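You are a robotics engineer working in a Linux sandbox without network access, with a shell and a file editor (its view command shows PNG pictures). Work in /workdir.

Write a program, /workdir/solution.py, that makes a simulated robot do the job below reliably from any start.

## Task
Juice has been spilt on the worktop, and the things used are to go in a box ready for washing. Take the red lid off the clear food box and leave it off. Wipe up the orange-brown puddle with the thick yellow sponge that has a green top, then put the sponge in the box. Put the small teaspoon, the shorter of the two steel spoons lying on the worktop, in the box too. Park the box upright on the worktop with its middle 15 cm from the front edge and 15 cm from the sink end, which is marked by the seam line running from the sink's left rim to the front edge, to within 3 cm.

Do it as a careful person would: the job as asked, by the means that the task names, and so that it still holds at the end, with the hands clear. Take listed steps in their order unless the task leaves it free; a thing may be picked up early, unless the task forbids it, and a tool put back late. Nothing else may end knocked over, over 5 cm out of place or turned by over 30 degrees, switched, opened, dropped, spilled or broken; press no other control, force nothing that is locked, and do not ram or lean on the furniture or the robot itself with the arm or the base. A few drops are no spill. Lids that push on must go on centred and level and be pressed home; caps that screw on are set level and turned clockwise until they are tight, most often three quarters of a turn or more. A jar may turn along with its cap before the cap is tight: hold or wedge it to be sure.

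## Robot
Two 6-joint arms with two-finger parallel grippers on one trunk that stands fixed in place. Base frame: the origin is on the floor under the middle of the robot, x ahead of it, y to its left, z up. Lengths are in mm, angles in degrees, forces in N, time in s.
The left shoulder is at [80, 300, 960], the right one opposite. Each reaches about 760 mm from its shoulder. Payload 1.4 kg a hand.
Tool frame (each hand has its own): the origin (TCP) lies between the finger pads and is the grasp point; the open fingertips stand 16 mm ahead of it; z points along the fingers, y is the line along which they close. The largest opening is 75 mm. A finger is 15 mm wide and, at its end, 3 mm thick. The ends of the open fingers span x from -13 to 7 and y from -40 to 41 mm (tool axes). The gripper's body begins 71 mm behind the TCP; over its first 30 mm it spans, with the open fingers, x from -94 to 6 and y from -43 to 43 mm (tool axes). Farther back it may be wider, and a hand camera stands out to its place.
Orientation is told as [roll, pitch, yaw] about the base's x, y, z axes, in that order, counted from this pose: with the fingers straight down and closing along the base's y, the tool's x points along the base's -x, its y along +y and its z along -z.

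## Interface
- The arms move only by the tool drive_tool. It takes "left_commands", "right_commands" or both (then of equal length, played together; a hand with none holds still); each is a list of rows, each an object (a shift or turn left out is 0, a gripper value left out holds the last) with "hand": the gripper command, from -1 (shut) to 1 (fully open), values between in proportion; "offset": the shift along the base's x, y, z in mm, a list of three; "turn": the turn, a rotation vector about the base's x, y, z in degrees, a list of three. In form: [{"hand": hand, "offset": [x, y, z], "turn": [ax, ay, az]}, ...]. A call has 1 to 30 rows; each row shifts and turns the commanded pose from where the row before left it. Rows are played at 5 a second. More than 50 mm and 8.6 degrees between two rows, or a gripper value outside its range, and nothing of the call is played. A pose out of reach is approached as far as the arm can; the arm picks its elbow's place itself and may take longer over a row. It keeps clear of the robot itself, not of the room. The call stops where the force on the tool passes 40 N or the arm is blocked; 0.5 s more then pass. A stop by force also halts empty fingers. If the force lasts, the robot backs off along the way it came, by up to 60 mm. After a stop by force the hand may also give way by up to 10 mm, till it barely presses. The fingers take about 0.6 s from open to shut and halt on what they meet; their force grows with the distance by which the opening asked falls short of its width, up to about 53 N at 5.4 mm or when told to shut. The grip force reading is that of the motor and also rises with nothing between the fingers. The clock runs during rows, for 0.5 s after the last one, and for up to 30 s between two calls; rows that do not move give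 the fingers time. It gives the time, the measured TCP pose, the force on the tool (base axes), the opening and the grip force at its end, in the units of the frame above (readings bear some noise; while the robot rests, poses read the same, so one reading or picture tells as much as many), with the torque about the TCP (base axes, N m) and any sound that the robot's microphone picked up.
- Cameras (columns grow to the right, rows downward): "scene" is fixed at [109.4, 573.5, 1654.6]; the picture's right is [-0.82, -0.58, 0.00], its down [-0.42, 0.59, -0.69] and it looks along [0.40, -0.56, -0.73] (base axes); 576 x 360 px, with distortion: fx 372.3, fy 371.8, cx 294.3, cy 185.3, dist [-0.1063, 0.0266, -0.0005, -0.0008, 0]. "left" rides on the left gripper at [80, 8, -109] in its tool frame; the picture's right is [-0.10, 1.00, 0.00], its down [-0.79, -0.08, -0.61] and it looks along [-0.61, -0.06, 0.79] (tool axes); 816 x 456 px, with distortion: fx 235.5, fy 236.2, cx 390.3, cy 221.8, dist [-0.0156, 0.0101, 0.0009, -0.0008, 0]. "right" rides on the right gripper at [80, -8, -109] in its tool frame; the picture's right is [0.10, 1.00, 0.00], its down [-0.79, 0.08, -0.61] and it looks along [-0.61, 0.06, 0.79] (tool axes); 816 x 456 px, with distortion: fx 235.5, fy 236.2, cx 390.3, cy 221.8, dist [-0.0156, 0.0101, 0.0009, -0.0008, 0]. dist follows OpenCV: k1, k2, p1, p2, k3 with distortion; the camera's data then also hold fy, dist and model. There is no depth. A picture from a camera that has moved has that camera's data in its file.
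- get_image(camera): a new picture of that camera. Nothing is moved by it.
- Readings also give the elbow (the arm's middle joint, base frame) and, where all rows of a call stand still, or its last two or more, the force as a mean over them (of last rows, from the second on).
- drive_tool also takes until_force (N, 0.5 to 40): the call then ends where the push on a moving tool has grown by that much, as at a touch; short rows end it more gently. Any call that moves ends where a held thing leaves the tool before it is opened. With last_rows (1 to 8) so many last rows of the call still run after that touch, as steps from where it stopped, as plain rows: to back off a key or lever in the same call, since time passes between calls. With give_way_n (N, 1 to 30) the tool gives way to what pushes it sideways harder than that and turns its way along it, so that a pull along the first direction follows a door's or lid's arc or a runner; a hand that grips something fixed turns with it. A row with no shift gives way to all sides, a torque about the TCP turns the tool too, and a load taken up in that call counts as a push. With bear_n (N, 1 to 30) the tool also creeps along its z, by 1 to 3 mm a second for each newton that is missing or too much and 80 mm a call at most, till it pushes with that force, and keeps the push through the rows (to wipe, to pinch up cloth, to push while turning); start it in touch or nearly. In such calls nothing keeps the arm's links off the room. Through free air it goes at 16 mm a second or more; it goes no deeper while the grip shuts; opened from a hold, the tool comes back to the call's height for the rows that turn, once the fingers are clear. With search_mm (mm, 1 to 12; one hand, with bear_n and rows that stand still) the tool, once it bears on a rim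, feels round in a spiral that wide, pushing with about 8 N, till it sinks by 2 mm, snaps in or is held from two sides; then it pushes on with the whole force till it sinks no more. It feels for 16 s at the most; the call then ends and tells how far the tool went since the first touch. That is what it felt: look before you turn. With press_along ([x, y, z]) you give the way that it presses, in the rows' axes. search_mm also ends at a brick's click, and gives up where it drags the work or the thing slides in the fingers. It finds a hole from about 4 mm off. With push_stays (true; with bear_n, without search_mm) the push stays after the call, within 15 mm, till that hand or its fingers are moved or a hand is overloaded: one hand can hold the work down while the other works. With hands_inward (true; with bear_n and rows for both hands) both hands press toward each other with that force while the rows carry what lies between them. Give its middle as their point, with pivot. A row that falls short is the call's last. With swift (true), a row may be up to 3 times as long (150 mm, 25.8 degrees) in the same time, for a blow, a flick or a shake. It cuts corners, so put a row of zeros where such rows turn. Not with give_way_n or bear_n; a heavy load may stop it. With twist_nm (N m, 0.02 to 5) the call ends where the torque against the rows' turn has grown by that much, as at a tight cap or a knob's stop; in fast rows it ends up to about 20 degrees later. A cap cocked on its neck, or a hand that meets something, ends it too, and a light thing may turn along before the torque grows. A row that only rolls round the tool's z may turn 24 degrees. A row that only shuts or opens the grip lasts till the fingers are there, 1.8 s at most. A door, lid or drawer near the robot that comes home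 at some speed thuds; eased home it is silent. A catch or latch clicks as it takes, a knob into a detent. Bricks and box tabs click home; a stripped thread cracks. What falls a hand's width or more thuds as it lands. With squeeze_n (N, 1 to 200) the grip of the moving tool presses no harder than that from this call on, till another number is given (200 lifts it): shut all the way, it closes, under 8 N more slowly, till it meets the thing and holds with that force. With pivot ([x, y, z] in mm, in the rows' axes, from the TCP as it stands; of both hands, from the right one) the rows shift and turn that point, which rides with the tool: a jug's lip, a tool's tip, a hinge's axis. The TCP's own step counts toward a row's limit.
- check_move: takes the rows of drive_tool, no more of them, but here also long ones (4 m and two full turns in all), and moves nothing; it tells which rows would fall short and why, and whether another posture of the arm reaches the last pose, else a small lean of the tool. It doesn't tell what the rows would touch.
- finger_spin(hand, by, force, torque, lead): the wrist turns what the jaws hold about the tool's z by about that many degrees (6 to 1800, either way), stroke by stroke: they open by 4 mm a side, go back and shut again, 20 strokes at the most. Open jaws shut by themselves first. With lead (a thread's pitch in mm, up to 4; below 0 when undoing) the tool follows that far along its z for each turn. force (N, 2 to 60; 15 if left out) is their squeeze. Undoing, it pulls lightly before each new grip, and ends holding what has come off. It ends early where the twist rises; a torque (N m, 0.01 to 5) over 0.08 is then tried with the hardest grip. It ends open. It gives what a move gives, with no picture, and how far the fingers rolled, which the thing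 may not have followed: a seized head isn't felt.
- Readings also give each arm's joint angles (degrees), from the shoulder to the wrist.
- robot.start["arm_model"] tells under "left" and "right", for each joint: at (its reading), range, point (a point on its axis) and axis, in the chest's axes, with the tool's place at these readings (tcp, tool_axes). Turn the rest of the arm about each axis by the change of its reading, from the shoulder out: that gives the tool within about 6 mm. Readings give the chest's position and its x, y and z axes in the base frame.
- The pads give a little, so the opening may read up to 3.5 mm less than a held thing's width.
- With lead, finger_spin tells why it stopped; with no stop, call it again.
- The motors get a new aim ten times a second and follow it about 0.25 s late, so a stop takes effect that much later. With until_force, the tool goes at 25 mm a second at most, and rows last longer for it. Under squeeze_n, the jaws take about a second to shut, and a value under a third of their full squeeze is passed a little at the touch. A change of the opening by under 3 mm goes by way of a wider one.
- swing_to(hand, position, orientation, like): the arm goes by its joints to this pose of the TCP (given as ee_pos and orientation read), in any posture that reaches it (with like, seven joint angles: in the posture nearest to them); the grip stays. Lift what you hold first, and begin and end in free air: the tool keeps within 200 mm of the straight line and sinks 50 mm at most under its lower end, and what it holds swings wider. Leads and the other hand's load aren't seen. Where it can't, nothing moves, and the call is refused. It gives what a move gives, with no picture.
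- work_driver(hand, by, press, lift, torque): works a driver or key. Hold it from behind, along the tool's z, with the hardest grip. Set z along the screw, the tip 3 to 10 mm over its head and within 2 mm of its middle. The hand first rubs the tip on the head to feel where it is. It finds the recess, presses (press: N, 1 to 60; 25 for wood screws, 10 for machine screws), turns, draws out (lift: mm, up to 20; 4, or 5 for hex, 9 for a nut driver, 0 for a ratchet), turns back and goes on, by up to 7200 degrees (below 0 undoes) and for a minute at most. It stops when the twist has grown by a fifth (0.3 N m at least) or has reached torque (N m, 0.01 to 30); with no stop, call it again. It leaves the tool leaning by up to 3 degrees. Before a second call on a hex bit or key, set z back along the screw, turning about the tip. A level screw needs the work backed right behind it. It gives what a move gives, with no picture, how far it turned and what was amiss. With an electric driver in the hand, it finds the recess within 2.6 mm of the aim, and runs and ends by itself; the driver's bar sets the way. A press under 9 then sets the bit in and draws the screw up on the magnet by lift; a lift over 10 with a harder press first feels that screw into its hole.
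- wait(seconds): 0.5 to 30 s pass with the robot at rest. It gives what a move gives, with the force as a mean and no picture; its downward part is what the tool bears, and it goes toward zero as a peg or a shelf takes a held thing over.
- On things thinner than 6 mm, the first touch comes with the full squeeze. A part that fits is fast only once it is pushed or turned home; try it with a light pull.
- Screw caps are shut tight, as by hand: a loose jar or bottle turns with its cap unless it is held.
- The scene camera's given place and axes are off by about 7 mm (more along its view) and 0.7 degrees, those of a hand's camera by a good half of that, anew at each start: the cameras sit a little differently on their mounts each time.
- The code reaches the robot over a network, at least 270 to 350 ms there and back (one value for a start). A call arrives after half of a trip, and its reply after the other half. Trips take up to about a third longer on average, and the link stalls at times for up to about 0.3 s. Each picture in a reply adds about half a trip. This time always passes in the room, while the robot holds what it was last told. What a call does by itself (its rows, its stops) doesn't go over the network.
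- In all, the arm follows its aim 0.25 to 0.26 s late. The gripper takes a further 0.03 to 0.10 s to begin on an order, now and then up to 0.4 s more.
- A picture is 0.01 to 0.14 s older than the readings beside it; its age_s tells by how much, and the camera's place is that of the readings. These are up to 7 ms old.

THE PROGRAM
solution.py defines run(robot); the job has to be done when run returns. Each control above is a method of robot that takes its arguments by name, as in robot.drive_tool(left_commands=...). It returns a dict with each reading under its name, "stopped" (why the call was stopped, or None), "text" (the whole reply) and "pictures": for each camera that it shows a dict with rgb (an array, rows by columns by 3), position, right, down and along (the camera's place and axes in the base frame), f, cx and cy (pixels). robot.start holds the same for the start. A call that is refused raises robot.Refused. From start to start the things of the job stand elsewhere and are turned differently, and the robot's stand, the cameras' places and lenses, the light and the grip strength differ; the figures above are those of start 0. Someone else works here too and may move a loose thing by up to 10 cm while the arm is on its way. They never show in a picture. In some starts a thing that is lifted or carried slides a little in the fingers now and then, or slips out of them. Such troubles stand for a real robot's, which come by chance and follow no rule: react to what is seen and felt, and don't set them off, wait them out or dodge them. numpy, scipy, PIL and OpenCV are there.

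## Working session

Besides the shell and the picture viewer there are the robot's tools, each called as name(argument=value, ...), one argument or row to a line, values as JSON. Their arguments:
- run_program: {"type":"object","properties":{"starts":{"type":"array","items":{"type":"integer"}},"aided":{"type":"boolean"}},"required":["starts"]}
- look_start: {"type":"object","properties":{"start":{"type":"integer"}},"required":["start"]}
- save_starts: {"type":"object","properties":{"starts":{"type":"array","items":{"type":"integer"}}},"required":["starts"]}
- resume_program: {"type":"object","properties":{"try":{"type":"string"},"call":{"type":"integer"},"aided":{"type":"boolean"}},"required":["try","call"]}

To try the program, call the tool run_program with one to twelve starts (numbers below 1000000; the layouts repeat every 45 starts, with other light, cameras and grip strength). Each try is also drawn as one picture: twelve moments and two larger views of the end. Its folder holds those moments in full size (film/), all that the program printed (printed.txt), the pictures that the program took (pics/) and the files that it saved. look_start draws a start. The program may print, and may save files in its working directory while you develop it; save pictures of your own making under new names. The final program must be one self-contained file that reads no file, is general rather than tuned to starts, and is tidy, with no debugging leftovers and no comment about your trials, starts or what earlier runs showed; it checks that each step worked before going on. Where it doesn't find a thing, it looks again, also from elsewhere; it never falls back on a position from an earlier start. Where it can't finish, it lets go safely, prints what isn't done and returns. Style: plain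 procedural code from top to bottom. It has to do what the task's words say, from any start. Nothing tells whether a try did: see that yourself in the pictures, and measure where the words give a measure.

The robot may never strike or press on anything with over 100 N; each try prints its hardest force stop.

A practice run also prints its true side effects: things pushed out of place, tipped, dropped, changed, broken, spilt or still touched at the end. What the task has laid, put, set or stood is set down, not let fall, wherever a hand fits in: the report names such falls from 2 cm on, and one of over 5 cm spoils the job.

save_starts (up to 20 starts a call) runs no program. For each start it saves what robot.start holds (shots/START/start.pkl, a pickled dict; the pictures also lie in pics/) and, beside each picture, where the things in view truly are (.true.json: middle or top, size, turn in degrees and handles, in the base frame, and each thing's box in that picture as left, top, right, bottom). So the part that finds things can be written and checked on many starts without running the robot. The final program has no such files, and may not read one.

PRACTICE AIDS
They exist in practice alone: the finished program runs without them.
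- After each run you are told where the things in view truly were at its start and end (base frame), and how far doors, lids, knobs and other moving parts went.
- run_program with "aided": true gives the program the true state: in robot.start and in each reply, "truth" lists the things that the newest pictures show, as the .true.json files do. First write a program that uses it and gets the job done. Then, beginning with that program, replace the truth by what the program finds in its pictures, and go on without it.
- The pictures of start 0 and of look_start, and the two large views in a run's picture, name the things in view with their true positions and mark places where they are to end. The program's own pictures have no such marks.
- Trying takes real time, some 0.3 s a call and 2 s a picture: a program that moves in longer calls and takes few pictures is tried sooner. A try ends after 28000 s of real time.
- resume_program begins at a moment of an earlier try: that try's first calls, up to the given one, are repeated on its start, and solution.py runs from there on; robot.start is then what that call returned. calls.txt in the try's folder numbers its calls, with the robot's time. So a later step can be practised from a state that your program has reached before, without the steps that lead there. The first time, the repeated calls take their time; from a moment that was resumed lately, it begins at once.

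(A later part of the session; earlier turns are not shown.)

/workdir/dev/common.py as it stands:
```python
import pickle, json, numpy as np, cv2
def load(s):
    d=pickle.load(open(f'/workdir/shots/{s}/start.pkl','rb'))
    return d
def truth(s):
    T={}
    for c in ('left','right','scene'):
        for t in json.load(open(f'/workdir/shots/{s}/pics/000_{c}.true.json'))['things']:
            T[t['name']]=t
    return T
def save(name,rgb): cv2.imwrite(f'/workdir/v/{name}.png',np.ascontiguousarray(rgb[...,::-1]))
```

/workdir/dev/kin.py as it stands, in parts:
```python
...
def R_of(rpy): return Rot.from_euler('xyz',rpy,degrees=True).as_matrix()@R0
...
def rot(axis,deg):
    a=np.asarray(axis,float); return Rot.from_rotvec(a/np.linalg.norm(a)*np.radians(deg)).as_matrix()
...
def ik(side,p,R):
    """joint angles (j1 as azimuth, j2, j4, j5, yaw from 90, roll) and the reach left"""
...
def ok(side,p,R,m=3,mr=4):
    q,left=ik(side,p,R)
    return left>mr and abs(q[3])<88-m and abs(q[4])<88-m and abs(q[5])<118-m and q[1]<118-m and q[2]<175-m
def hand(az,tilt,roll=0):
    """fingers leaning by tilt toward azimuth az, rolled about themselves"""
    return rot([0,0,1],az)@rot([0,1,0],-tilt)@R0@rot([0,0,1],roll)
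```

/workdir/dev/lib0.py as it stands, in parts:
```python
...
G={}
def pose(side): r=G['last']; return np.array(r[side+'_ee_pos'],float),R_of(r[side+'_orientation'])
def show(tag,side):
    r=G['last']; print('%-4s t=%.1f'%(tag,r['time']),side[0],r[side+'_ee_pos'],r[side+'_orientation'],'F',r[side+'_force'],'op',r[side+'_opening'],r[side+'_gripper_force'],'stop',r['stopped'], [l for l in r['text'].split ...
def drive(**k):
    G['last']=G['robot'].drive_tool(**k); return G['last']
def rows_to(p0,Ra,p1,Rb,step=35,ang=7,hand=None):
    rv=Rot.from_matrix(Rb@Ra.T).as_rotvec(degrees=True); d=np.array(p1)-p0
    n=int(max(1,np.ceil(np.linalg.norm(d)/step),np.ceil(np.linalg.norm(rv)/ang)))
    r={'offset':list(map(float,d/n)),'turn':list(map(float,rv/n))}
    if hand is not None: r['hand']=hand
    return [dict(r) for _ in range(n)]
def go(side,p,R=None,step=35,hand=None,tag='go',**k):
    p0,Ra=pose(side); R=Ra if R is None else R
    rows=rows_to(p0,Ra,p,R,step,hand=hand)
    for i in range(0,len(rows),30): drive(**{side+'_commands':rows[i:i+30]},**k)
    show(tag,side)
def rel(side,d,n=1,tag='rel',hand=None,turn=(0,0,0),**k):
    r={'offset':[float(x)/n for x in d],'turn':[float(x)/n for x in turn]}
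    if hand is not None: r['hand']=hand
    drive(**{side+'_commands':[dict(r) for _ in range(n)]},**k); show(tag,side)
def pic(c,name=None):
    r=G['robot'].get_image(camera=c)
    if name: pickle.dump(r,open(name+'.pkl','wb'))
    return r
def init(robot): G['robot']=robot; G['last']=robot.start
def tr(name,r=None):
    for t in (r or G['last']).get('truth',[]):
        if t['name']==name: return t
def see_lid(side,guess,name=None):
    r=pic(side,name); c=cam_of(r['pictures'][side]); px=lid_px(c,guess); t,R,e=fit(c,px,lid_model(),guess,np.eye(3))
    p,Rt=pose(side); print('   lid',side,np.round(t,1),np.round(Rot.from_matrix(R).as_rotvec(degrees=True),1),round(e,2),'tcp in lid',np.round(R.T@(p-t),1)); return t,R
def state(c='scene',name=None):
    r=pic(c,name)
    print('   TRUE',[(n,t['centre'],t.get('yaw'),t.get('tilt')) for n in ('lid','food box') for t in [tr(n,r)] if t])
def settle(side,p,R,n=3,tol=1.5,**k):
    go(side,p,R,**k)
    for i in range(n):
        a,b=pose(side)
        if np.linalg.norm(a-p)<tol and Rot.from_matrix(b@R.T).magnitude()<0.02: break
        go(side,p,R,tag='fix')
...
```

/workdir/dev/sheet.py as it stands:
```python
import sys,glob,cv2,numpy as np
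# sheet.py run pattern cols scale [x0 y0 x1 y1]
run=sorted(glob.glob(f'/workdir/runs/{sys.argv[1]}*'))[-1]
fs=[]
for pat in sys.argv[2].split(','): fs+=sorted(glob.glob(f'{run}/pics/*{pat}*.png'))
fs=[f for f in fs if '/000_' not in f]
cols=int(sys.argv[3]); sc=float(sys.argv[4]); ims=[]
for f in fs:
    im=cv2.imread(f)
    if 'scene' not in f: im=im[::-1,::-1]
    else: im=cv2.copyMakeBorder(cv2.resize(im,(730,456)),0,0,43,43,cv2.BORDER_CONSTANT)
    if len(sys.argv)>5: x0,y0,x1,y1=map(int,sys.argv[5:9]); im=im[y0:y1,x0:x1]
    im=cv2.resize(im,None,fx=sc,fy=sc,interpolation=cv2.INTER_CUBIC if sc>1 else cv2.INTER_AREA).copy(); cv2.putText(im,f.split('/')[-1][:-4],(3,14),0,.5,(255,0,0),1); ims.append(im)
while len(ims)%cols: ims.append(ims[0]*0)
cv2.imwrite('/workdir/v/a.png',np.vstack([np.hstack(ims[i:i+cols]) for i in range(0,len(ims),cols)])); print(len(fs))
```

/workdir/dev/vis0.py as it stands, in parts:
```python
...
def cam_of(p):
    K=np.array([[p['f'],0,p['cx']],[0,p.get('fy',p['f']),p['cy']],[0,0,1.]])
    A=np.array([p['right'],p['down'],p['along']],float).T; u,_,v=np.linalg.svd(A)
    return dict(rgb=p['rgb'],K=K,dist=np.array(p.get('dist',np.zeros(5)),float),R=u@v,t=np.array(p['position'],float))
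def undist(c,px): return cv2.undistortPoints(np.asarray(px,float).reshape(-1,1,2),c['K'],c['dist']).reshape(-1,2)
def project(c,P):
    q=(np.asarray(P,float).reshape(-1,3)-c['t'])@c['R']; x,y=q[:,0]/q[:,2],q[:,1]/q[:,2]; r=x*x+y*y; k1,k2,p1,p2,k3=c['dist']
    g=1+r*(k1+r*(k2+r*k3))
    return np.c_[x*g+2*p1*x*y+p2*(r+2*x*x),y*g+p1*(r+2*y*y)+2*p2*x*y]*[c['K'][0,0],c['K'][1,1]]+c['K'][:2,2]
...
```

View /workdir/v/a.png

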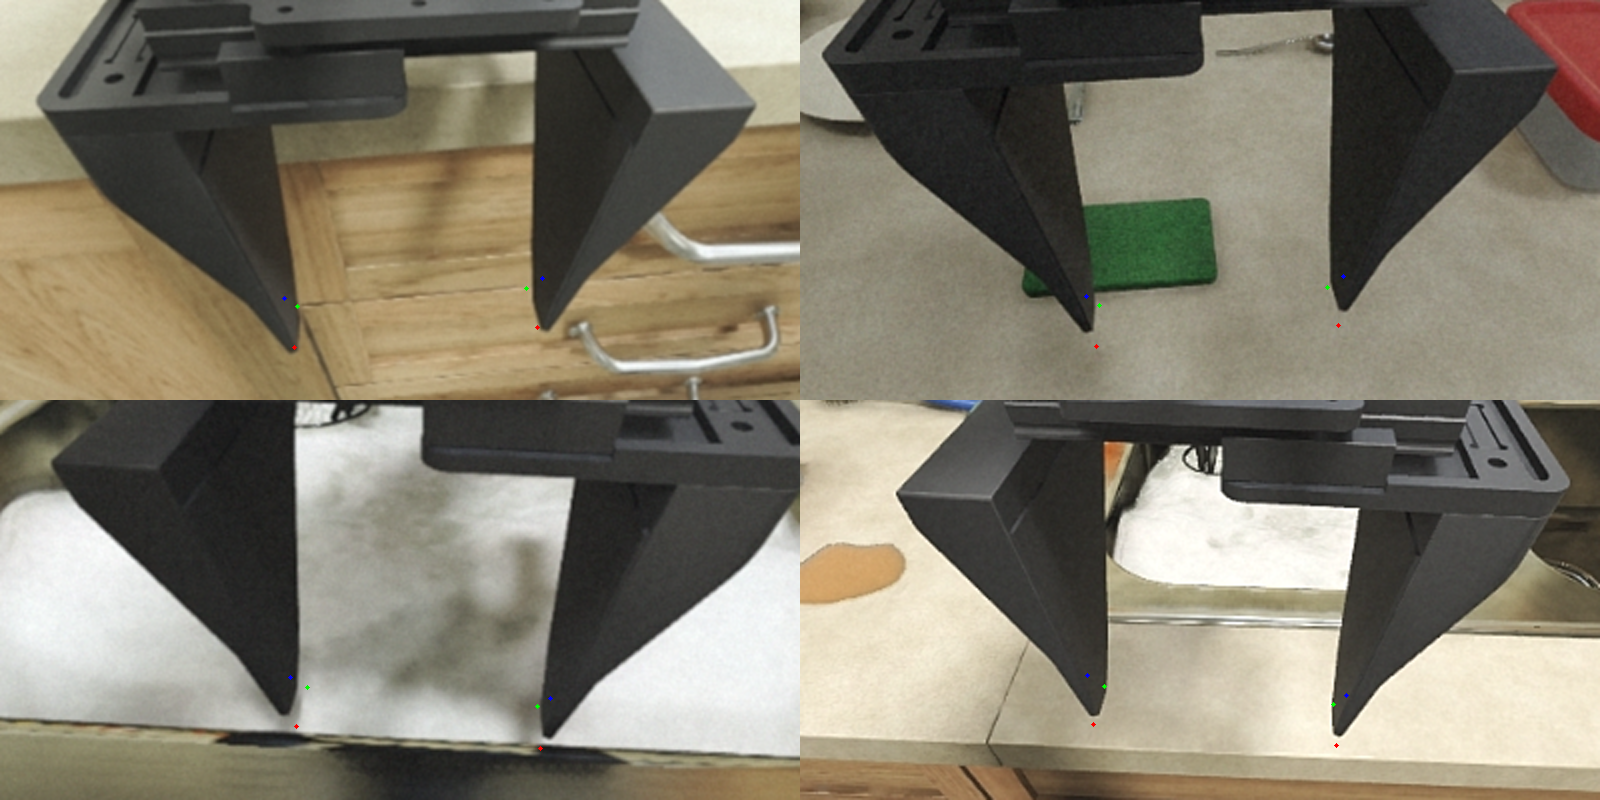

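```bash
cd /workdir/dev; cat > t4.py <<'E'
from common import *; from kin import *
exec(open('vis0.py').read())
from scipy.ndimage import map_coordinates
for side in ('left','right'):
    tips=[];acc=[[],[]];off=[]
    for s in range(45):
        d=load(s); c=cam_of(d['pictures'][side]); p=np.array(d[side+'_ee_pos']); R=R_of(d[side+'_orientation'])
        g=c['rgb'].astype(float).max(2); row=[]
        off.append(R.T@(c['t']-p))
        for k,y in enumerate((-38.5,38.5)):
            q=project(c,p+R@[5,y,16])[0].astype(int); w=g[q[1]-22:q[1]+50,q[0]-25:q[0]+26]
            lo=np.median(w[60:70,25+(8 if k else -8)-3:25+(8 if k else -8)+3]); hi=np.median(w[:8]); m=cv2.resize(w,None,fx=4,fy=4,interpolation=cv2.INTER_CUBIC)<(lo+hi)/2
            n,lab=cv2.connectedComponents(m.astype(np.uint8)); m=lab==lab[250,100+(32 if k else -32)]
            ys,xs=np.nonzero(m); y0=ys.min(); t=np.array([xs[ys<y0+6].mean(),y0])/4-0.375+q-[25,22]; row.append(t)
            Y,X=np.mgrid[-6:50,-35:36]; acc[k].append((map_coordinates(g,[Y+t[1],X+t[0]],order=1)-lo)/(hi-lo))
        tips.append(np.r_[row[0],row[1]])
    tips=np.array(tips); med=np.median(tips,0); good=np.abs(tips-med).max(1)<14
    print(side,good.sum(),tips[good].mean(0),tips[good].std(0),'sep',(tips[good,2]-tips[good,0]).std(),np.mean(off,0),np.std(off,0))
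    m=tips[good].mean(0).reshape(2,2); r=np.c_[undist(c,m),np.ones(2)]@(R.T@c['R']).T; o=np.mean(off,0)
    for k,y in enumerate((-38.5,38.5)): print(o+r[k]*(y-o[1])/r[k][1])
    s=77/((r[1]/r[1][2])[1]-(r[0]/r[0][2])[1]); print('sym',o+r[0]/r[0][2]*s,o+r[1]/r[1][2]*s)
    for k in (0,1):
        a=np.median(np.array(acc[k])[good],0)
        print([(y,*(np.round([np.nonzero(a[y+6]<.5)[0][0]-35.5,np.nonzero(a[y+6]<.5)[0][-1]-34.5],1).tolist())) for y in (1,3,6,10,15,20,25,30,35)])
E
python3 t4.py
```

```text
left 43 [326.20170905 198.60174419 455.26959473 188.02616279] [5.09787086 4.19814949 4.22253501 4.23274182] sep 5.909307325574275 [  80.06043987    7.82075052 -110.07674927] [0.50302856 0.53426025 0.21950699]
[  7.67150152 -38.5         12.39032005]
[ 9.58566708 38.5         8.44318166]
sym [  8.61946659 -37.89340935  10.78655978] [ 8.19223866 39.10659065 10.78655978]
[(1, -2.5, 2.5), (3, -3.5, 3.5), (6, -6.5, 4.5), (10, -8.5, 5.5), (15, -12.5, 6.5), (20, -15.5, 6.5), (25, -19.5, 6.5), (30, -23.5, 6.5), (35, -28.5, 7.5)]
[(1, -2.5, 2.5), (3, -3.5, 4.5), (6, -3.5, 6.5), (10, -3.5, 9.5), (15, -4.5, 14.5), (20, -3.5, 19.5), (25, -3.5, 23.5), (30, -2.5, 29.5), (35, -2.5, 35.5)]
right 34 [325.37472721 186.69117647 453.82580364 197.875     ] [4.63100891 3.39728959 4.57117952 3.13952507] sep 4.314652585939977 [  80.16098301   -7.88770554 -109.2373181 ] [0.44542333 0.4520557  0.17007439]
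[ 10.03929967 -38.5         10.25525715]
[ 7.66343705 38.5        14.00055619]
sym [  8.73152837 -39.07092012  12.48379692] [ 8.55570597 37.92907988 12.48379692]
[(1, -2.5, 2.5), (3, -3.5, 2.5), (6, -6.5, 3.5), (10, -9.5, 3.5), (15, -13.5, 3.5), (20, -18.5, 3.5), (25, -22.5, 2.5), (30, -28.5, 2.5), (35, -35.5, 2.5)]
[(1, -2.5, 2.5), (3, -3.5, 3.5), (6, -4.5, 6.5), (10, -5.5, 8.5), (15, -6.5, 12.5), (20, -6.5, 16.5), (25, -6.5, 19.5), (30, -6.5, 23.5), (35, -7.5, 29.5)]
```

```bash
cd /workdir/dev; cat >> vis0.py <<'E'
from scipy.ndimage import map_coordinates
TIP=np.array([[7,-39.2,15],[7,39.2,15.]])
def find_tips(c,p,R):
    """Pixels of the two open fingertips: a finger's outline is slid over the picture to where it parts dark from light best."""
    g=np.log(cv2.GaussianBlur(c['rgb'].max(2).astype(np.float32),(0,0),0.7)+15); out=[]; score=[]
    shape=np.array([(-31,35),(-21,25),(-13,15),(-8.7,10),(-3.6,3),(-2,.6),(0,0),(2,.6),(3.3,3),(4.2,6),(4.7,10),(5,15),(4.8,25),(4.7,35)])
    edge=np.vstack([np.linspace(a,b,3,endpoint=False) for a,b in zip(shape,shape[1:])])
    q=project(c,p+TIP@R.T); u=(q[1]-q[0])/np.linalg.norm(q[1]-q[0]); v=np.array([-u[1],u[0]]); lean=0.45*np.arcsin(u[1])
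    for k,s in enumerate((1,-1)):
        e=(edge*[s,1])@np.array([[np.cos(lean),np.sin(lean)],[-np.sin(lean),np.cos(lean)]])
        t=np.gradient(e,axis=0); n=s*np.c_[t[:,1],-t[:,0]]/np.linalg.norm(t,axis=1)[:,None]
        at=q[k]
        for span,step in ((16,1),(1,.2)):
            d=np.arange(-span,span+.01,step); S=np.stack(np.meshgrid(d,d),-1).reshape(-1,1,2)+at
            val=lambda P: map_coordinates(g,[P[...,1],P[...,0]],order=1)
            f=np.minimum(val(S+e+1.3*n)-val(S+e-1.3*n),1.0).mean(1); at=S[f.argmax(),0]
        out.append(at); score.append(f.max())
    return np.array(out),min(score)
def mount_error(c,p,R):
    px,score=find_tips(c,p,R); r=np.c_[undist(c,px),np.ones(2)]@c['R'].T; r/=np.linalg.norm(r,axis=1)[:,None]
    A=np.vstack([np.eye(3)-np.outer(a,a) for a in r]+[np.eye(3)*0.05]); P=p+TIP@R.T-c['t']
    b=np.concatenate([(np.eye(3)-np.outer(a,a))@x for a,x in zip(r,P)]+[np.zeros(3)])
    return R.T@np.linalg.lstsq(A,b,rcond=None)[0],score,px
E
cat > t4.py <<'E'
from common import *; from kin import *
exec(open('vis0.py').read())
for side in ('left','right'):
    E=[];S=[]
    for s in range(45):
        d=load(s); c=cam_of(d['pictures'][side]); p=np.array(d[side+'_ee_pos']); R=R_of(d[side+'_orientation'])
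        e,sc,px=mount_error(c,p,R); E.append(e); S.append(sc)
    E=np.array(E); print(side,E.mean(0),E.std(0),np.abs(E).max(0),np.round(np.sort(S)[:8],2),E[0])
import json
for run in ('005_start0',):
    for n in 'abcdef':
        r=pickle.load(open(f'../runs/{run}/{n}.pkl','rb')); k=list(r['pictures'])[0]; c=cam_of(r['pictures'][k])
        M=np.array([[-0.097, 0.995, 0.0], [-0.787, -0.076, -0.612], [-0.609, -0.06, 0.791]]).T if k=='left' else np.array([[0.097, 0.995, 0.0], [-0.787, 0.076, -0.612], [-0.609, 0.06, 0.791]]).T
        R=c['R']@M.T; p=c['t']-R@([80.06,7.82,-110.08] if k=='left' else [80.16,-7.89,-109.24]); print(n,k,*mount_error(c,p,R)[:2])
E
python3 t4.py
```

```text
left [ 0.79508188 -0.67718408  1.54701083] [3.29342653 2.33537148 3.36002989] [ 8.5474565   7.15755352 10.23365515] [0.45 0.45 0.46 0.46 0.51 0.52 0.52 0.53] [-1.42089215  0.47487754 -1.01005782]
right [ 0.39414544  0.70157834 -0.05302465] [3.27847101 2.35915964 3.53684268] [7.6148456  5.53953619 8.80216557] [0.32 0.34 0.35 0.35 0.35 0.35 0.36 0.37] [ 5.6086021   1.10938449 -5.61075601]
a left [-1.35955522 -0.25451265 -0.51253294] 0.71235573
b left [-1.41592368 -0.25787316 -0.53294081] 0.7309739
c right [ 5.63921241  1.40644787 -5.2701153 ] 0.6839882
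d right [ 5.69931167  1.40255375 -5.24901974] 0.7965746
e left [-1.39945239 -0.26057209 -0.56562338] 0.74468255
f right [ 5.69931167  1.40255375 -5.24901974] 0.78917736
```

```bash
cd /workdir/dev; cat > t5.py <<'E'
from common import *; from kin import *
exec(open('vis0.py').read())
ims=[]
for s,side,y in [(13,'right',37.5),(13,'left',-37.5),(14,'left',-37.5)]:
    d=load(s); c=cam_of(d['pictures'][side]); p=np.array(d[side+'_ee_pos']); R=R_of(d[side+'_orientation'])
    e,sc,px=mount_error(c,p,R); c['t']=c['t']+R@e; print(e)
    X,Z=np.meshgrid(np.arange(-100,20,.25),np.arange(-90,30,.25)); P=np.c_[X.ravel(),np.full(X.size,y),Z.ravel()]@R.T+p
    q=project(c,P).reshape(*X.shape,2).astype(np.float32); im=cv2.remap(c['rgb'],q[...,0],q[...,1],cv2.INTER_CUBIC); im=(255*(im/255.)**.6).astype(np.uint8)
    for a in range(-100,20,20): cv2.line(im,((a+100)*4,0),((a+100)*4,480),(255,0,0),1); cv2.putText(im,str(a),((a+100)*4+2,475),0,.4,(255,0,0))
    for a in range(-80,30,20): cv2.line(im,(0,(a+90)*4),(480,(a+90)*4),(255,0,0),1); cv2.putText(im,str(a),(2,(a+90)*4-2),0,.4,(255,0,0))
    ims.append(im)
f=cv2.imread('../runs/005_start0/pics/025_left.png')[::-1,::-1,::-1][0:240,576:816]; f=cv2.resize((255*(f/255.)**.6).astype(np.uint8),(480,480))
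save('a',np.hstack([ims[0],ims[1],f]))
E
python3 t5.py
```

```text
[ 5.03503613  0.13836791 -3.27510279]
[ 2.09728635 -4.041737    2.81873088]
[-1.04272257  1.00346832 -0.66641386]
```

View /workdir/v/a.png

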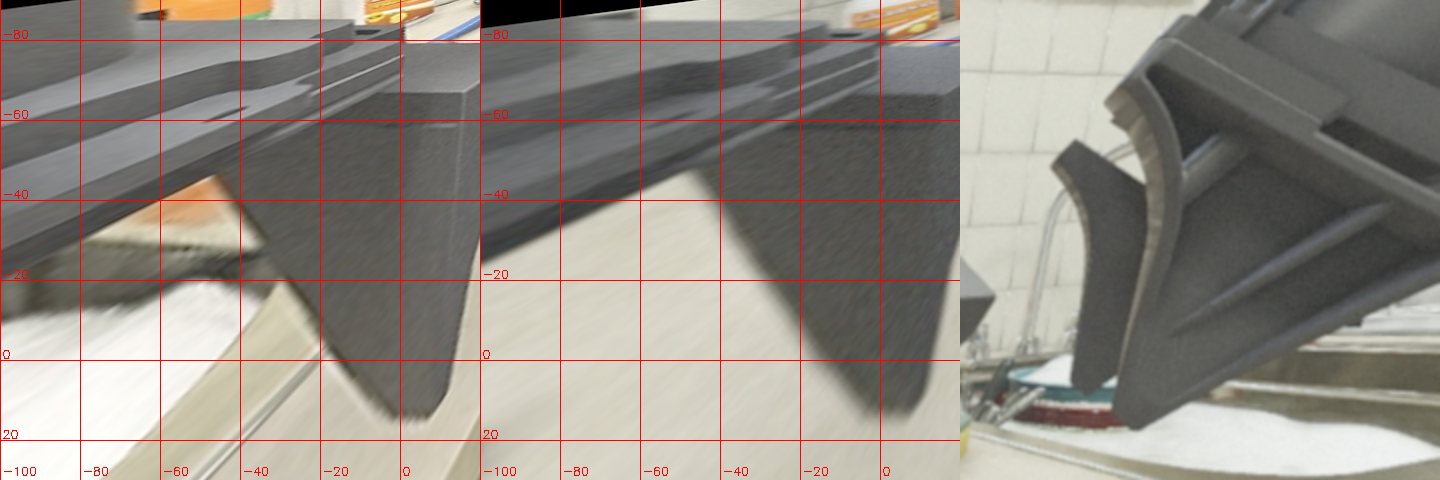

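```bash
cd /workdir/dev; python3 - <<'E'
s=open('lib0.py').read()
s=s.replace("def see_lid(side,guess,name=None):\n    r=pic(side,name); c=cam_of(r['pictures'][side]);","def hcam(side,name=None):\n    c=cam_of(pic(side,name)['pictures'][side]); c['t']=c['t']+pose(side)[1]@G.get(side,np.zeros(3)); return c\ndef calib(side):\n    G[side]=np.zeros(3); G[side]=mount_error(hcam(side),*pose(side))[0]; print('mount',G[side])\ndef see_lid(side,guess,name=None):\n    c=hcam(side,name);")
s=s.replace("def init(robot): G['robot']=robot; G['last']=robot.start","def init(robot): G['robot']=robot; G['last']=robot.start; G['left']=np.array([-1.4,-.26,-.53]); G['right']=np.array([5.7,1.4,-5.25])")
s=s.replace("    show(tag,side)\ndef rel","    if G.get('v',1): show(tag,side)\ndef rel")
open('lib0.py','w').write(s)
s=open('vis0.py').read().replace("tw=25","tw=23.5"); open('vis0.py','w').write(s)
E
cat > e.py <<'E'
def probe(t,R,pt,az,tilt=45):
    H=hand(az,tilt); d=rot([0,0,1],az)@[1,0,0]; tip=np.array([-3,0,15.])
    at=lambda b,up=0: t+R@(np.array(pt)-d*b+[0,0,up]-H@tip)
    go('left',at(60,70),R@H,hand=-1); go('left',at(45,10),R@H); t,R=see_lid('left',t)
    settle('left',at(25),R@H); t,R=see_lid('left',t)
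    for k in range(2):
        go('left',at(-14 if k==0 else -6),R@H,step=6); t,R=see_lid('left',t); p,Rt=pose('left'); print('TIP',np.round(R.T@(p+Rt@tip-t),1)); state()
    go('left',at(50),R@H); go('left',at(60,90),R@H)
    return t,R
def run(robot):
    init(robot); G['v']=0
    drive(left_commands=[{'offset':[0,0,30]}]*5)
    go('left',[450,100,1030],hand(-10,40))
    t,R=see_lid('left',np.array([620,50,959.5]))
    t,R=probe(t,R,[-75,0,-47],0)
    t,R=probe(t,R,[-66,30,-47],-45)
    t,R=probe(t,R,[0,38,-47],-90)
E
cat kin.py lib0.py vis0.py e.py > ../solution.py; python3 -c "
from kin import *
print(ik('left',[630,120,925],hand(-90,45)),ik('left',[560,100,925],hand(-45,45)))"
```

```text
(array([ -9.30375317,  71.09695217,  13.8       ,  85.91958542,
       -44.25115364,  76.9557681 ]), np.float64(-60.701485168790555)) (array([-17.54900223,  33.12042422,  82.55789623,  22.73565603,
       -19.02429393,  20.16970731]), np.float64(90.11718563056871))
```

run_program(
  starts=[0],
  aided=true,
)

```text
start 0: the program ran to its end; ended at 56 s after 50 calls; force stops 1, the hardest at 40 N; side effects: sponge was laid on the spill, not wiped over it; picture: runs/010_start0/film.png
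truly, at the start (base frame, mm): food box middle [620.0, 50.0, 930.0], turned 0.0 degrees; sponge middle [670.0, -160.0, 916.0]; teaspoon middle [616.0, 291.0, 907.0], turned 78.0 degrees; worktop top [760.0, 520.0, 900.0], turned -90.0 degrees; scouring pad middle [530.0, 400.0, 905.0]; top kitchen drawer middle [622.0, 85.0, 777.0], slid to 0.0 (shut 0.0, open 475.0); lid middle [620.0, 50.0, 959.0], turned 0.0 degrees; mug middle [510.0, 684.0, 954.0], turned -90.0 degrees
truly, at the end (base frame, mm): food box middle [726.0, 5.0, 930.0], turned 9.0 degrees; sponge middle [670.0, -160.0, 916.0]; teaspoon middle [616.0, 291.0, 907.0], turned 78.0 degrees; worktop top [760.0, 520.0, 900.0], turned -90.0 degrees; lid middle [726.0, 5.0, 959.0], turned 9.0 degrees; top kitchen drawer middle [622.0, 85.0, 777.0], slid to 0.0 (shut 0.0, open 475.0); dish brush middle [875.0, 0.0, 920.0], turned 82.0 degrees; teacup middle [950.0, 200.0, 931.0], turned 110.0 degrees; scouring pad middle [530.0, 400.0, 905.0]; second kitchen drawer middle [622.0, 85.0, 634.0], slid to 0.0 (shut 0.0, open 475.0); steel scourer middle [998.0, 80.0, 917.0], turned -90.0 degrees; plain spoon middle [756.0, 442.0, 905.0], turned -2.0 degrees; spray bottle middle [1065.0, -40.0, 1035.0], turned -105.0 degrees; milk pan middle [985.0, 420.0, 949.0], turned 85.0 degrees
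truly, parts that move: top kitchen drawer slides from 0 (shut) to 475 (open) mm: 0 at the start, 0 to 0 on the way, 0 at the end; second kitchen drawer slides from 0 (shut) to 475 (open) mm: 0 at the start, 0 to 0 on the way, 0 at the end; third kitchen drawer slides from 0 (shut) to 475 (open) mm: 0 at the start, 0 to 0 on the way, 0 at the end
   lid left [629.1  34.7 968. ] [-1.2 -2.5 -2.4] 0.52 tcp in lid [-179.7   57.    75.6]
   lid left [620.   41.1 963.1] [ 4.1 -0.7 -2.3] 0.61 tcp in lid [-121.   -13.7  -23.5]
   lid left [619.6  41.8 970.1] [-1.6 -3.9 -1.1] 0.36 tcp in lid [-114.2    6.9  -39.5]
   lid left [624.2  38.1 968.7] [ 0.4 -5.1 -1.4] 1.08 tcp in lid [-85.7   1.4 -36.1]
TIP [-73.3   1.2 -45.1]
   TRUE [('lid', [639.0, 49.0, 959.0], 1.0, 0), ('food box', [639.0, 49.0, 930.0], 1.0, 0)]
   lid left [650.3  39.7 976.2] [-2.3 -7.  -2.1] 0.73 tcp in lid [-104.7   -2.4  -34.7]
TIP [-92.2  -2.  -43.5]
   TRUE [('lid', [647.0, 48.0, 959.0], 1.0, 0), ('food box', [647.0, 48.0, 930.0], 1.0, 0)]
   lid left [651.5  31.9 976.6] [-4.1 -6.2  3.1] 0.96 tcp in lid [-98.2  89.8 -20.7]
   lid left [636.3  49.3 972.2] [-6.3 -6.4 -9.2] 2.01 tcp in lid [-84.4  23.2 -35.2]
   lid left [ 705.2   13.3 1001.5] [-24.7  -3.1   4.7] 0.53 tcp in lid [-120.2  101.8  -33.6]
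TIP [-113.1   93.9  -44.5]
   TRUE [('lid', [660.0, 43.0, 959.0], 1.0, 0), ('food box', [660.0, 43.0, 930.0], 1.0, 0)]
   lid left [726.2  -3.8 985.3] [ -9.7 -10.1  14.7] 2.72 tcp in lid [-85.1  57.8 -17.5]
TIP [-79.1  45.7 -24.7]
   TRUE [('lid', [725.0, 5.0, 959.0], 9.0, 0), ('food box', [725.0, 5.0, 930.0], 9.0, 0)]
   lid left [735.1  -5.3 977.4] [-1.3 -2.8 11.1] 0.39 tcp in lid [-60.5 105.6  10.2]
   lid left [740.1  -8.1 977.6] [-1.5 -2.8  8.9] 0.4 tcp in lid [-68.7 106.3  16.1]
   lid left [739.9  -7.6 977.3] [-1.5 -2.7  8.7] 0.38 tcp in lid [-68.8 105.7  15.9]
TIP [-64.1  92.6   9.6]
   TRUE [('lid', [726.0, 5.0, 959.0], 9.0, 0), ('food box', [726.0, 5.0, 930.0], 9.0, 0)]
   lid left [739.7  -7.9 977.2] [-1.5 -2.7  8.6] 0.39 tcp in lid [-68.8 105.6  16.1]
TIP [-64.1  92.5   9.8]
   TRUE [('lid', [726.0, 5.0, 959.0], 9.0, 0), ('food box', [726.0, 5.0, 930.0], 9.0, 0)]
```

```bash
cd /workdir/dev; python3 sheet.py 010 left 3 0.68 0 0 816 400 >/dev/null; python3 -c "
import cv2; im=cv2.imread('/workdir/v/a.png'); cv2.imwrite('/workdir/v/a.png',im[:272*3])"
```

```text
(no output)
```

View /workdir/v/a.png

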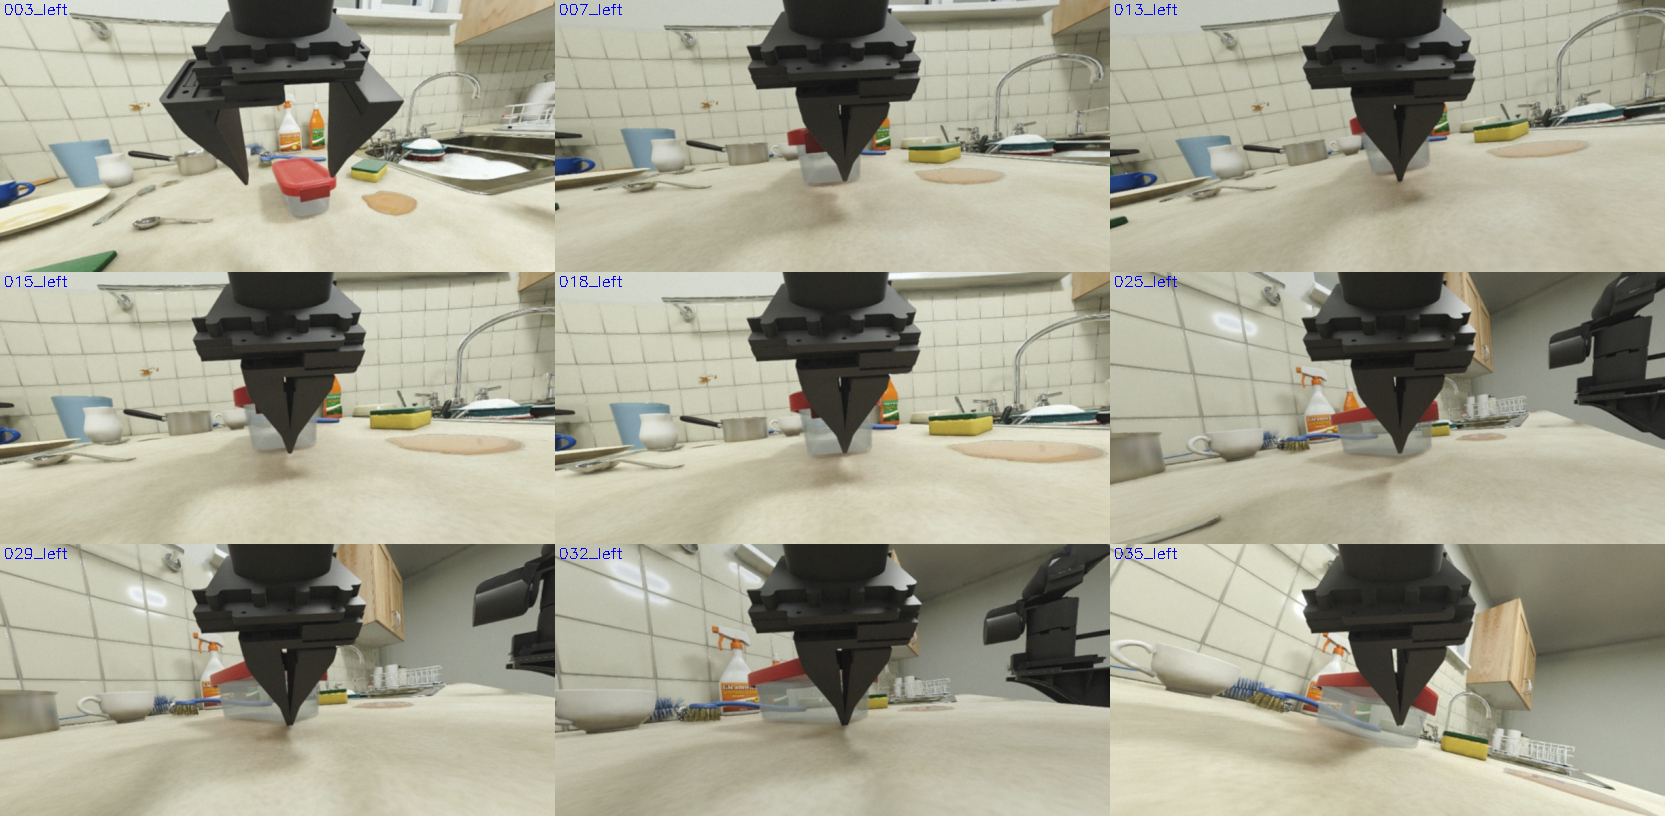

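```bash
cd /workdir/dev; cat > e.py <<'E'
def truelid():
    t=tr('lid',pic('scene')); return np.array(t['centre']),rot([0,0,1],t['yaw'])
def probe(t,R,pt,az,d,tilt=40):
    H=hand(az,tilt); d=rot([0,0,1],d)@[1,0,0]; tip=np.array([-2,0,15.])
    at=lambda b,up=0: t+R@(np.array(pt)-d*b+[0,0,up]-H@tip)
    go('left',at(45,70),R@H,hand=1); t,R=see_lid('left',t)
    go('left',at(35,45),R@H); t,R=see_lid('left',t); T0,R0_=truelid()
    go('left',at(35,10),R@H,hand=-1); settle('left',at(25),R@H)
    for b in (-6,-16):
        go('left',at(b),R@H,step=6); p,Rt=pose('left'); T1,R1=truelid()
        w=R0_@R.T@(p+Rt@tip-t)+T0; print('TIP',np.round(R1.T@(w-T1),1),'moved',T1-T0, G['last']['stopped'])
    pic('left')
    go('left',at(40),R@H); go('left',at(45,90),R@H)
    return t+R@R0_.T@(T1-T0),R
def run(robot):
    init(robot); G['v']=0
    drive(left_commands=[{'offset':[0,0,30]}]*5)
    go('left',[430,100,1030],hand(-10,35)); calib('left')
    t,R=see_lid('left',np.array(tr('lid',robot.start)['centre']))
    t,R=probe(t,R,[-40,38,-47],-60,-90)
    t,R=probe(t,R,[-66,30,-47],-45,-45)
    t,R=probe(t,R,[-75,0,-47],-10,0)
E
cat kin.py lib0.py vis0.py e.py > ../solution.py
```

```text
(no output)
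```

run_program(
  starts=[4],
  aided=true,
)

```text
start 4: the program ran to its end; ended at 56 s after 52 calls; force stops 0; side effects: sponge was laid on the spill, not wiped over it; picture: runs/011_start4/film.png
truly, at the start (base frame, mm): food box middle [570.0, 100.0, 930.0], turned 0.0 degrees; sponge middle [632.0, -53.0, 916.0]; teaspoon middle [545.0, 252.0, 907.0], turned 81.0 degrees; worktop top [710.0, 570.0, 900.0], turned -90.0 degrees; scouring pad middle [480.0, 450.0, 905.0]; top kitchen drawer middle [572.0, 135.0, 777.0], slid to 0.0 (shut 0.0, open 475.0); lid middle [570.0, 100.0, 959.0], turned 0.0 degrees; second kitchen drawer middle [572.0, 135.0, 634.0], slid to 0.0 (shut 0.0, open 475.0)
truly, at the end (base frame, mm): food box middle [640.0, 72.0, 930.0], turned 20.0 degrees; sponge middle [632.0, -53.0, 916.0]; teaspoon middle [545.0, 252.0, 907.0], turned 81.0 degrees; lid middle [640.0, 72.0, 959.0], turned 20.0 degrees; top kitchen drawer middle [572.0, 135.0, 777.0], slid to 0.0 (shut 0.0, open 475.0); dish brush middle [825.0, 50.0, 920.0], turned 82.0 degrees; second kitchen drawer middle [572.0, 135.0, 634.0], slid to 0.0 (shut 0.0, open 475.0); scouring pad middle [480.0, 450.0, 905.0]
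truly, parts that move: top kitchen drawer slides from 0 (shut) to 475 (open) mm: 0 at the start, 0 to 0 on the way, 0 at the end; second kitchen drawer slides from 0 (shut) to 475 (open) mm: 0 at the start, 0 to 0 on the way, 0 at the end; third kitchen drawer slides from 0 (shut) to 475 (open) mm: 0 at the start, 0 to 0 on the way, 0 at the end
mount [-5.14736786  0.75684027  9.4427971 ]
   lid left [569.2 101.4 956.4] [-3.   1.   1.9] 0.67 tcp in lid [-140.3    1.2   74.5]
   lid left [573.2  98.9 960.9] [-2.6  1.6  3.5] 0.94 tcp in lid [-46.3  93.7  27. ]
   lid left [572.3  96.5 961.5] [-3.   2.   2.5] 0.48 tcp in lid [-43.5  86.8  13.9]
TIP [-34.1  64.6 -52.8] moved [  5. -21.   0.] None
TIP [-30.2  61.9 -47.9] moved [  9. -28.   0.] None
   lid left [586.2  68.6 958.2] [-3.1  1.8 20.8] 0.57 tcp in lid [-80.  102.2  41.6]
   lid left [581.9  72.9 957.7] [-2.7  2.  19.2] 0.93 tcp in lid [-97.2  55.1  17.4]
TIP [-75.   40.2 -43.6] moved [17. -6.  0.] None
TIP [-75.3  40.  -45.7] moved [28. -9.  0.] None
   lid left [604.4  41.2 953.9] [ 21.5   5.9 -13. ] 2.0 tcp in lid [-119.3  -22.6   44.6]
   lid left [609.8  70.2 956.3] [-3.1  1.2 23.5] 0.56 tcp in lid [-115.1   37.4   24.9]
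TIP [-92.7  -0.5 -44.9] moved [23.  6.  0.] None
TIP [-93.3   0.1 -44.9] moved [33.  9.  0.] None
```

```bash
cd /workdir/dev; cat > e.py <<'E'
def truelid():
    t=tr('lid',pic('scene')); return np.array(t['centre']),rot([0,0,1],t['yaw'])
def probe(t,R,pt,az,d,roll,tilt=60):
    H=hand(az,tilt,roll); d=rot([0,0,1],d)@[1,0,0]; tip=np.array([0,0,15.])
    at=lambda b,up=0: t+R@(np.array(pt)-d*b+[0,0,up]-H@tip)
    go('left',at(50,100),R@H,hand=-1); t,R=see_lid('left',t)
    go('left',at(35,45),R@H); t,R=see_lid('left',t); T0,R0_=truelid()
    go('left',at(35,0),R@H); settle('left',at(25),R@H)
    for b,up in ((-2,0),(-10,0),(-14,20),(-22,20)):
        go('left',at(b,up),R@H,step=6); p,Rt=pose('left'); T1,R1=truelid()
        w=R0_@R.T@(p+Rt@tip-t)+T0; print('TIP',np.round(R1.T@(w-T1),1),'moved',T1-T0, G['last']['stopped'])
        if b==-10: pic('left')
    go('left',at(40,20),R@H); go('left',at(50,110),R@H)
    return t+R@R0_.T@(T1-T0),R@R0_.T@R1
def run(robot):
    init(robot); G['v']=0
    go('left',[380,100,1050],hand(-10,35)); calib('left')
    t,R=see_lid('left',np.array(tr('lid',robot.start)['centre']))
    t,R=probe(t,R,[-75,0,-45],-10,0,90)
    t,R=probe(t,R,[-68,32,-45],-30,-30,90)
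    t,R=probe(t,R,[0,38,-45],-75,-90,90)
E
cat kin.py lib0.py vis0.py e.py > ../solution.py; python3 -c "
from kin import *
print(ik('left',[550,60,925],hand(-75,60,90)),ik('left',[550,60,925],hand(-75,60,-90)),ik('left',[400,0,1025],hand(-10,60,90)))"
```

```text
(array([-15.28644602,  31.00289651, 101.80609145,   6.05335425,
       -48.40239316, 130.56723898]), np.float64(144.80537938327308)) (array([-10.22632636,  48.10350509,  71.45894565,  24.00312503,
       -51.57604616, -43.29693258]), np.float64(63.94267723738125)) (array([-59.11820757,  11.11171326, 106.88395294,  13.42060336,
        40.90209587,  59.98984673]), np.float64(161.0424862954303))
```

```bash
cd /workdir/dev; sed -i 's/-75,-90,90)/-75,-90,-90)/; s/-30,-30,90)/-30,-30,-90)/; s/-10,0,90)/-10,0,-90)/' e.py; cat kin.py lib0.py vis0.py e.py > ../solution.py; python3 -c "
from kin import *
print(ik('left',[400,0,1025],hand(-10,60,-90)),ik('left',[460,60,925],hand(-30,60,-90)))"
```

```text
(array([ -48.40172133,   -2.53133158,  122.82461264,    6.0866013 ,
         32.5442052 , -111.61939219]), np.float64(216.3774163298624)) (array([-23.59798345,  12.30904124, 134.64879078, -26.80239138,
        -5.54141439, -86.78896933]), np.float64(261.2117340597064))
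```

run_program(
  starts=[5],
  aided=true,
)

```text
start 5: the program ran to its end; ended at 68 s after 62 calls; force stops 0; side effects: sponge was laid on the spill, not wiped over it; picture: runs/012_start5/film.png
truly, at the start (base frame, mm): food box middle [520.0, 0.0, 930.0], turned 0.0 degrees; sponge middle [656.0, -130.0, 916.0]; teaspoon middle [664.0, 199.0, 907.0], turned -90.0 degrees; worktop top [660.0, 470.0, 900.0], turned -90.0 degrees; scouring pad middle [430.0, 350.0, 905.0]; mug middle [410.0, 634.0, 954.0], turned -90.0 degrees; lid middle [520.0, 0.0, 959.0], turned 0.0 degrees; plain spoon middle [656.0, 392.0, 905.0], turned -2.0 degrees; top kitchen drawer middle [522.0, 35.0, 777.0], slid to 0.0 (shut 0.0, open 475.0)
truly, at the end (base frame, mm): food box middle [564.0, -39.0, 930.0], turned 8.0 degrees; sponge middle [656.0, -130.0, 916.0]; teaspoon middle [664.0, 199.0, 907.0], turned -90.0 degrees; worktop top [660.0, 470.0, 900.0], turned -90.0 degrees; lid middle [564.0, -39.0, 959.0], turned 8.0 degrees; top kitchen drawer middle [522.0, 35.0, 777.0], slid to 0.0 (shut 0.0, open 475.0); dish brush middle [775.0, -50.0, 920.0], turned 82.0 degrees; scouring pad middle [430.0, 350.0, 905.0]; teacup middle [850.0, 150.0, 931.0], turned 110.0 degrees; plain spoon middle [656.0, 392.0, 905.0], turned -2.0 degrees; steel scourer middle [898.0, 30.0, 917.0], turned -90.0 degrees; second kitchen drawer middle [522.0, 35.0, 634.0], slid to 0.0 (shut 0.0, open 475.0); milk pan middle [885.0, 370.0, 949.0], turned 85.0 degrees
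truly, parts that move: top kitchen drawer slides from 0 (shut) to 475 (open) mm: 0 at the start, 0 to 0 on the way, 0 at the end; second kitchen drawer slides from 0 (shut) to 475 (open) mm: 0 at the start, 0 to 0 on the way, 0 at the end; third kitchen drawer slides from 0 (shut) to 475 (open) mm: 0 at the start, 0 to 0 on the way, 0 at the end
mount [ 3.15736321 -0.286283    4.51206547]
   lid left [523.5 -13.9 968.5] [-3.4 -2.4 -1.3] 0.41 tcp in lid [-146.1  106.2   94.5]
   lid left [518.8 -10.1 972.1] [-1.6 -1.2 -0.5] 0.52 tcp in lid [-129.8    2.1   59.6]
   lid left [512.3  -6.8 972.9] [-3.1 -0.9 -0.2] 0.61 tcp in lid [-117.7   -3.8    7.1]
TIP [-73.8  -0.6 -41.9] moved [1. 0. 0.] None
TIP [-74.   -1.  -44.6] moved [7. 0. 0.] None
TIP [-74.3   0.3 -37.1] moved [13.  0.  0.] None
TIP [-74.7  -0.3 -26. ] moved [22. -1.  0.] None
   lid left [541.   -8.7 976.6] [-1.5 -2.6 -0.7] 0.6 tcp in lid [-129.6   64.6   70.1]
   lid left [537.   -9.  976.1] [-1.7 -2.6 -0.7] 1.08 tcp in lid [-104.4   56.    12.5]
TIP [-68.3  32.9 -44. ] moved [ 2. -1.  0.] None
TIP [-67.1  34.2 -45. ] moved [ 9. -4.  0.] None
TIP [-66.1  34.6 -38.5] moved [11. -5.  0.] None
TIP [-64.1  37.2 -25.9] moved [17. -9.  0.] None
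   lid left [559.5 -17.9 965.2] [-1.1 -5.3  8.2] 0.87 tcp in lid [  1.2 100.8  83.1]
   lid left [554.6 -16.1 967.3] [-1.2 -3.2  5.1] 0.39 tcp in lid [-0.2 83.4 12.1]
TIP [ -0.4  45.  -44.2] moved [ 1. -7.  0.] None
TIP [ -0.4  44.6 -43.6] moved [  3. -16.   0.] None
TIP [ -1.1  45.4 -38. ] moved [  3. -21.   0.] None
TIP [  0.2  45.8 -29.8] moved [  4. -29.   0.] None
```

```bash
cd /workdir/dev; cat > e.py <<'E'
def run(robot):
    init(robot); G['v']=0
    rng=np.random.default_rng(1); log=[]
    cmd={s:pose(s) for s in ('left','right')}
    def to(side,p,R,step=35,**k):
        rows=rows_to(*cmd[side],p,R,step); drive(**{side+'_commands':rows},**k); cmd[side]=(np.array(p,float),R)
        log.append((side,ik(side,p,R)[0],ik(side,*pose(side))[0],G['last'][side+'_force'],pose(side)[0]-p))
    for side,sg in (('left',1),('right',-1)):
        p=cmd[side][0]; to(side,[p[0],p[1],1020],hand(0,10)); to(side,[420,sg*220,1030],hand(0,35))
        for i in range(22):
            while True:
                p=np.array([rng.uniform(380,650),sg*rng.uniform(120,280),rng.uniform(1010,1060)]); R=hand(rng.uniform(-25,25),rng.uniform(30,60),rng.uniform(-60,60))
                if ok(side,p,R,8,15): break
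            to(side,p,R)
            if i%4==0:
                for k in range(3): to(side,p+rng.uniform(-6,6,3),R)
        to(side,[380,sg*300,1030],hand(0,30))
    pickle.dump(log,open('log.pkl','wb'))
    to('left',[470,170,950],hand(-20,25)); show('pre','left')
    rel('left',[0,0,-70],14,until_force=6); print(G['last']['text'].split('chest axes')[-1][-300:])
    rel('left',[0,0,0],2); rel('left',[0,0,10],2); rel('left',[0,0,10],2);rel('left',[0,0,10],2)
    for i in range(7): rel('left',[0,0,-8],2)
    rel('left',[0,0,0],5,bear_n=6,press_along=[0,0,-1]); rel('left',[0,0,0],2);  rel('left',[0,0,10],2); rel('left',[0,0,10],2); rel('left',[0,0,10],2)
E
cat kin.py lib0.py vis0.py e.py > ../solution.py
```

```text
(no output)
```

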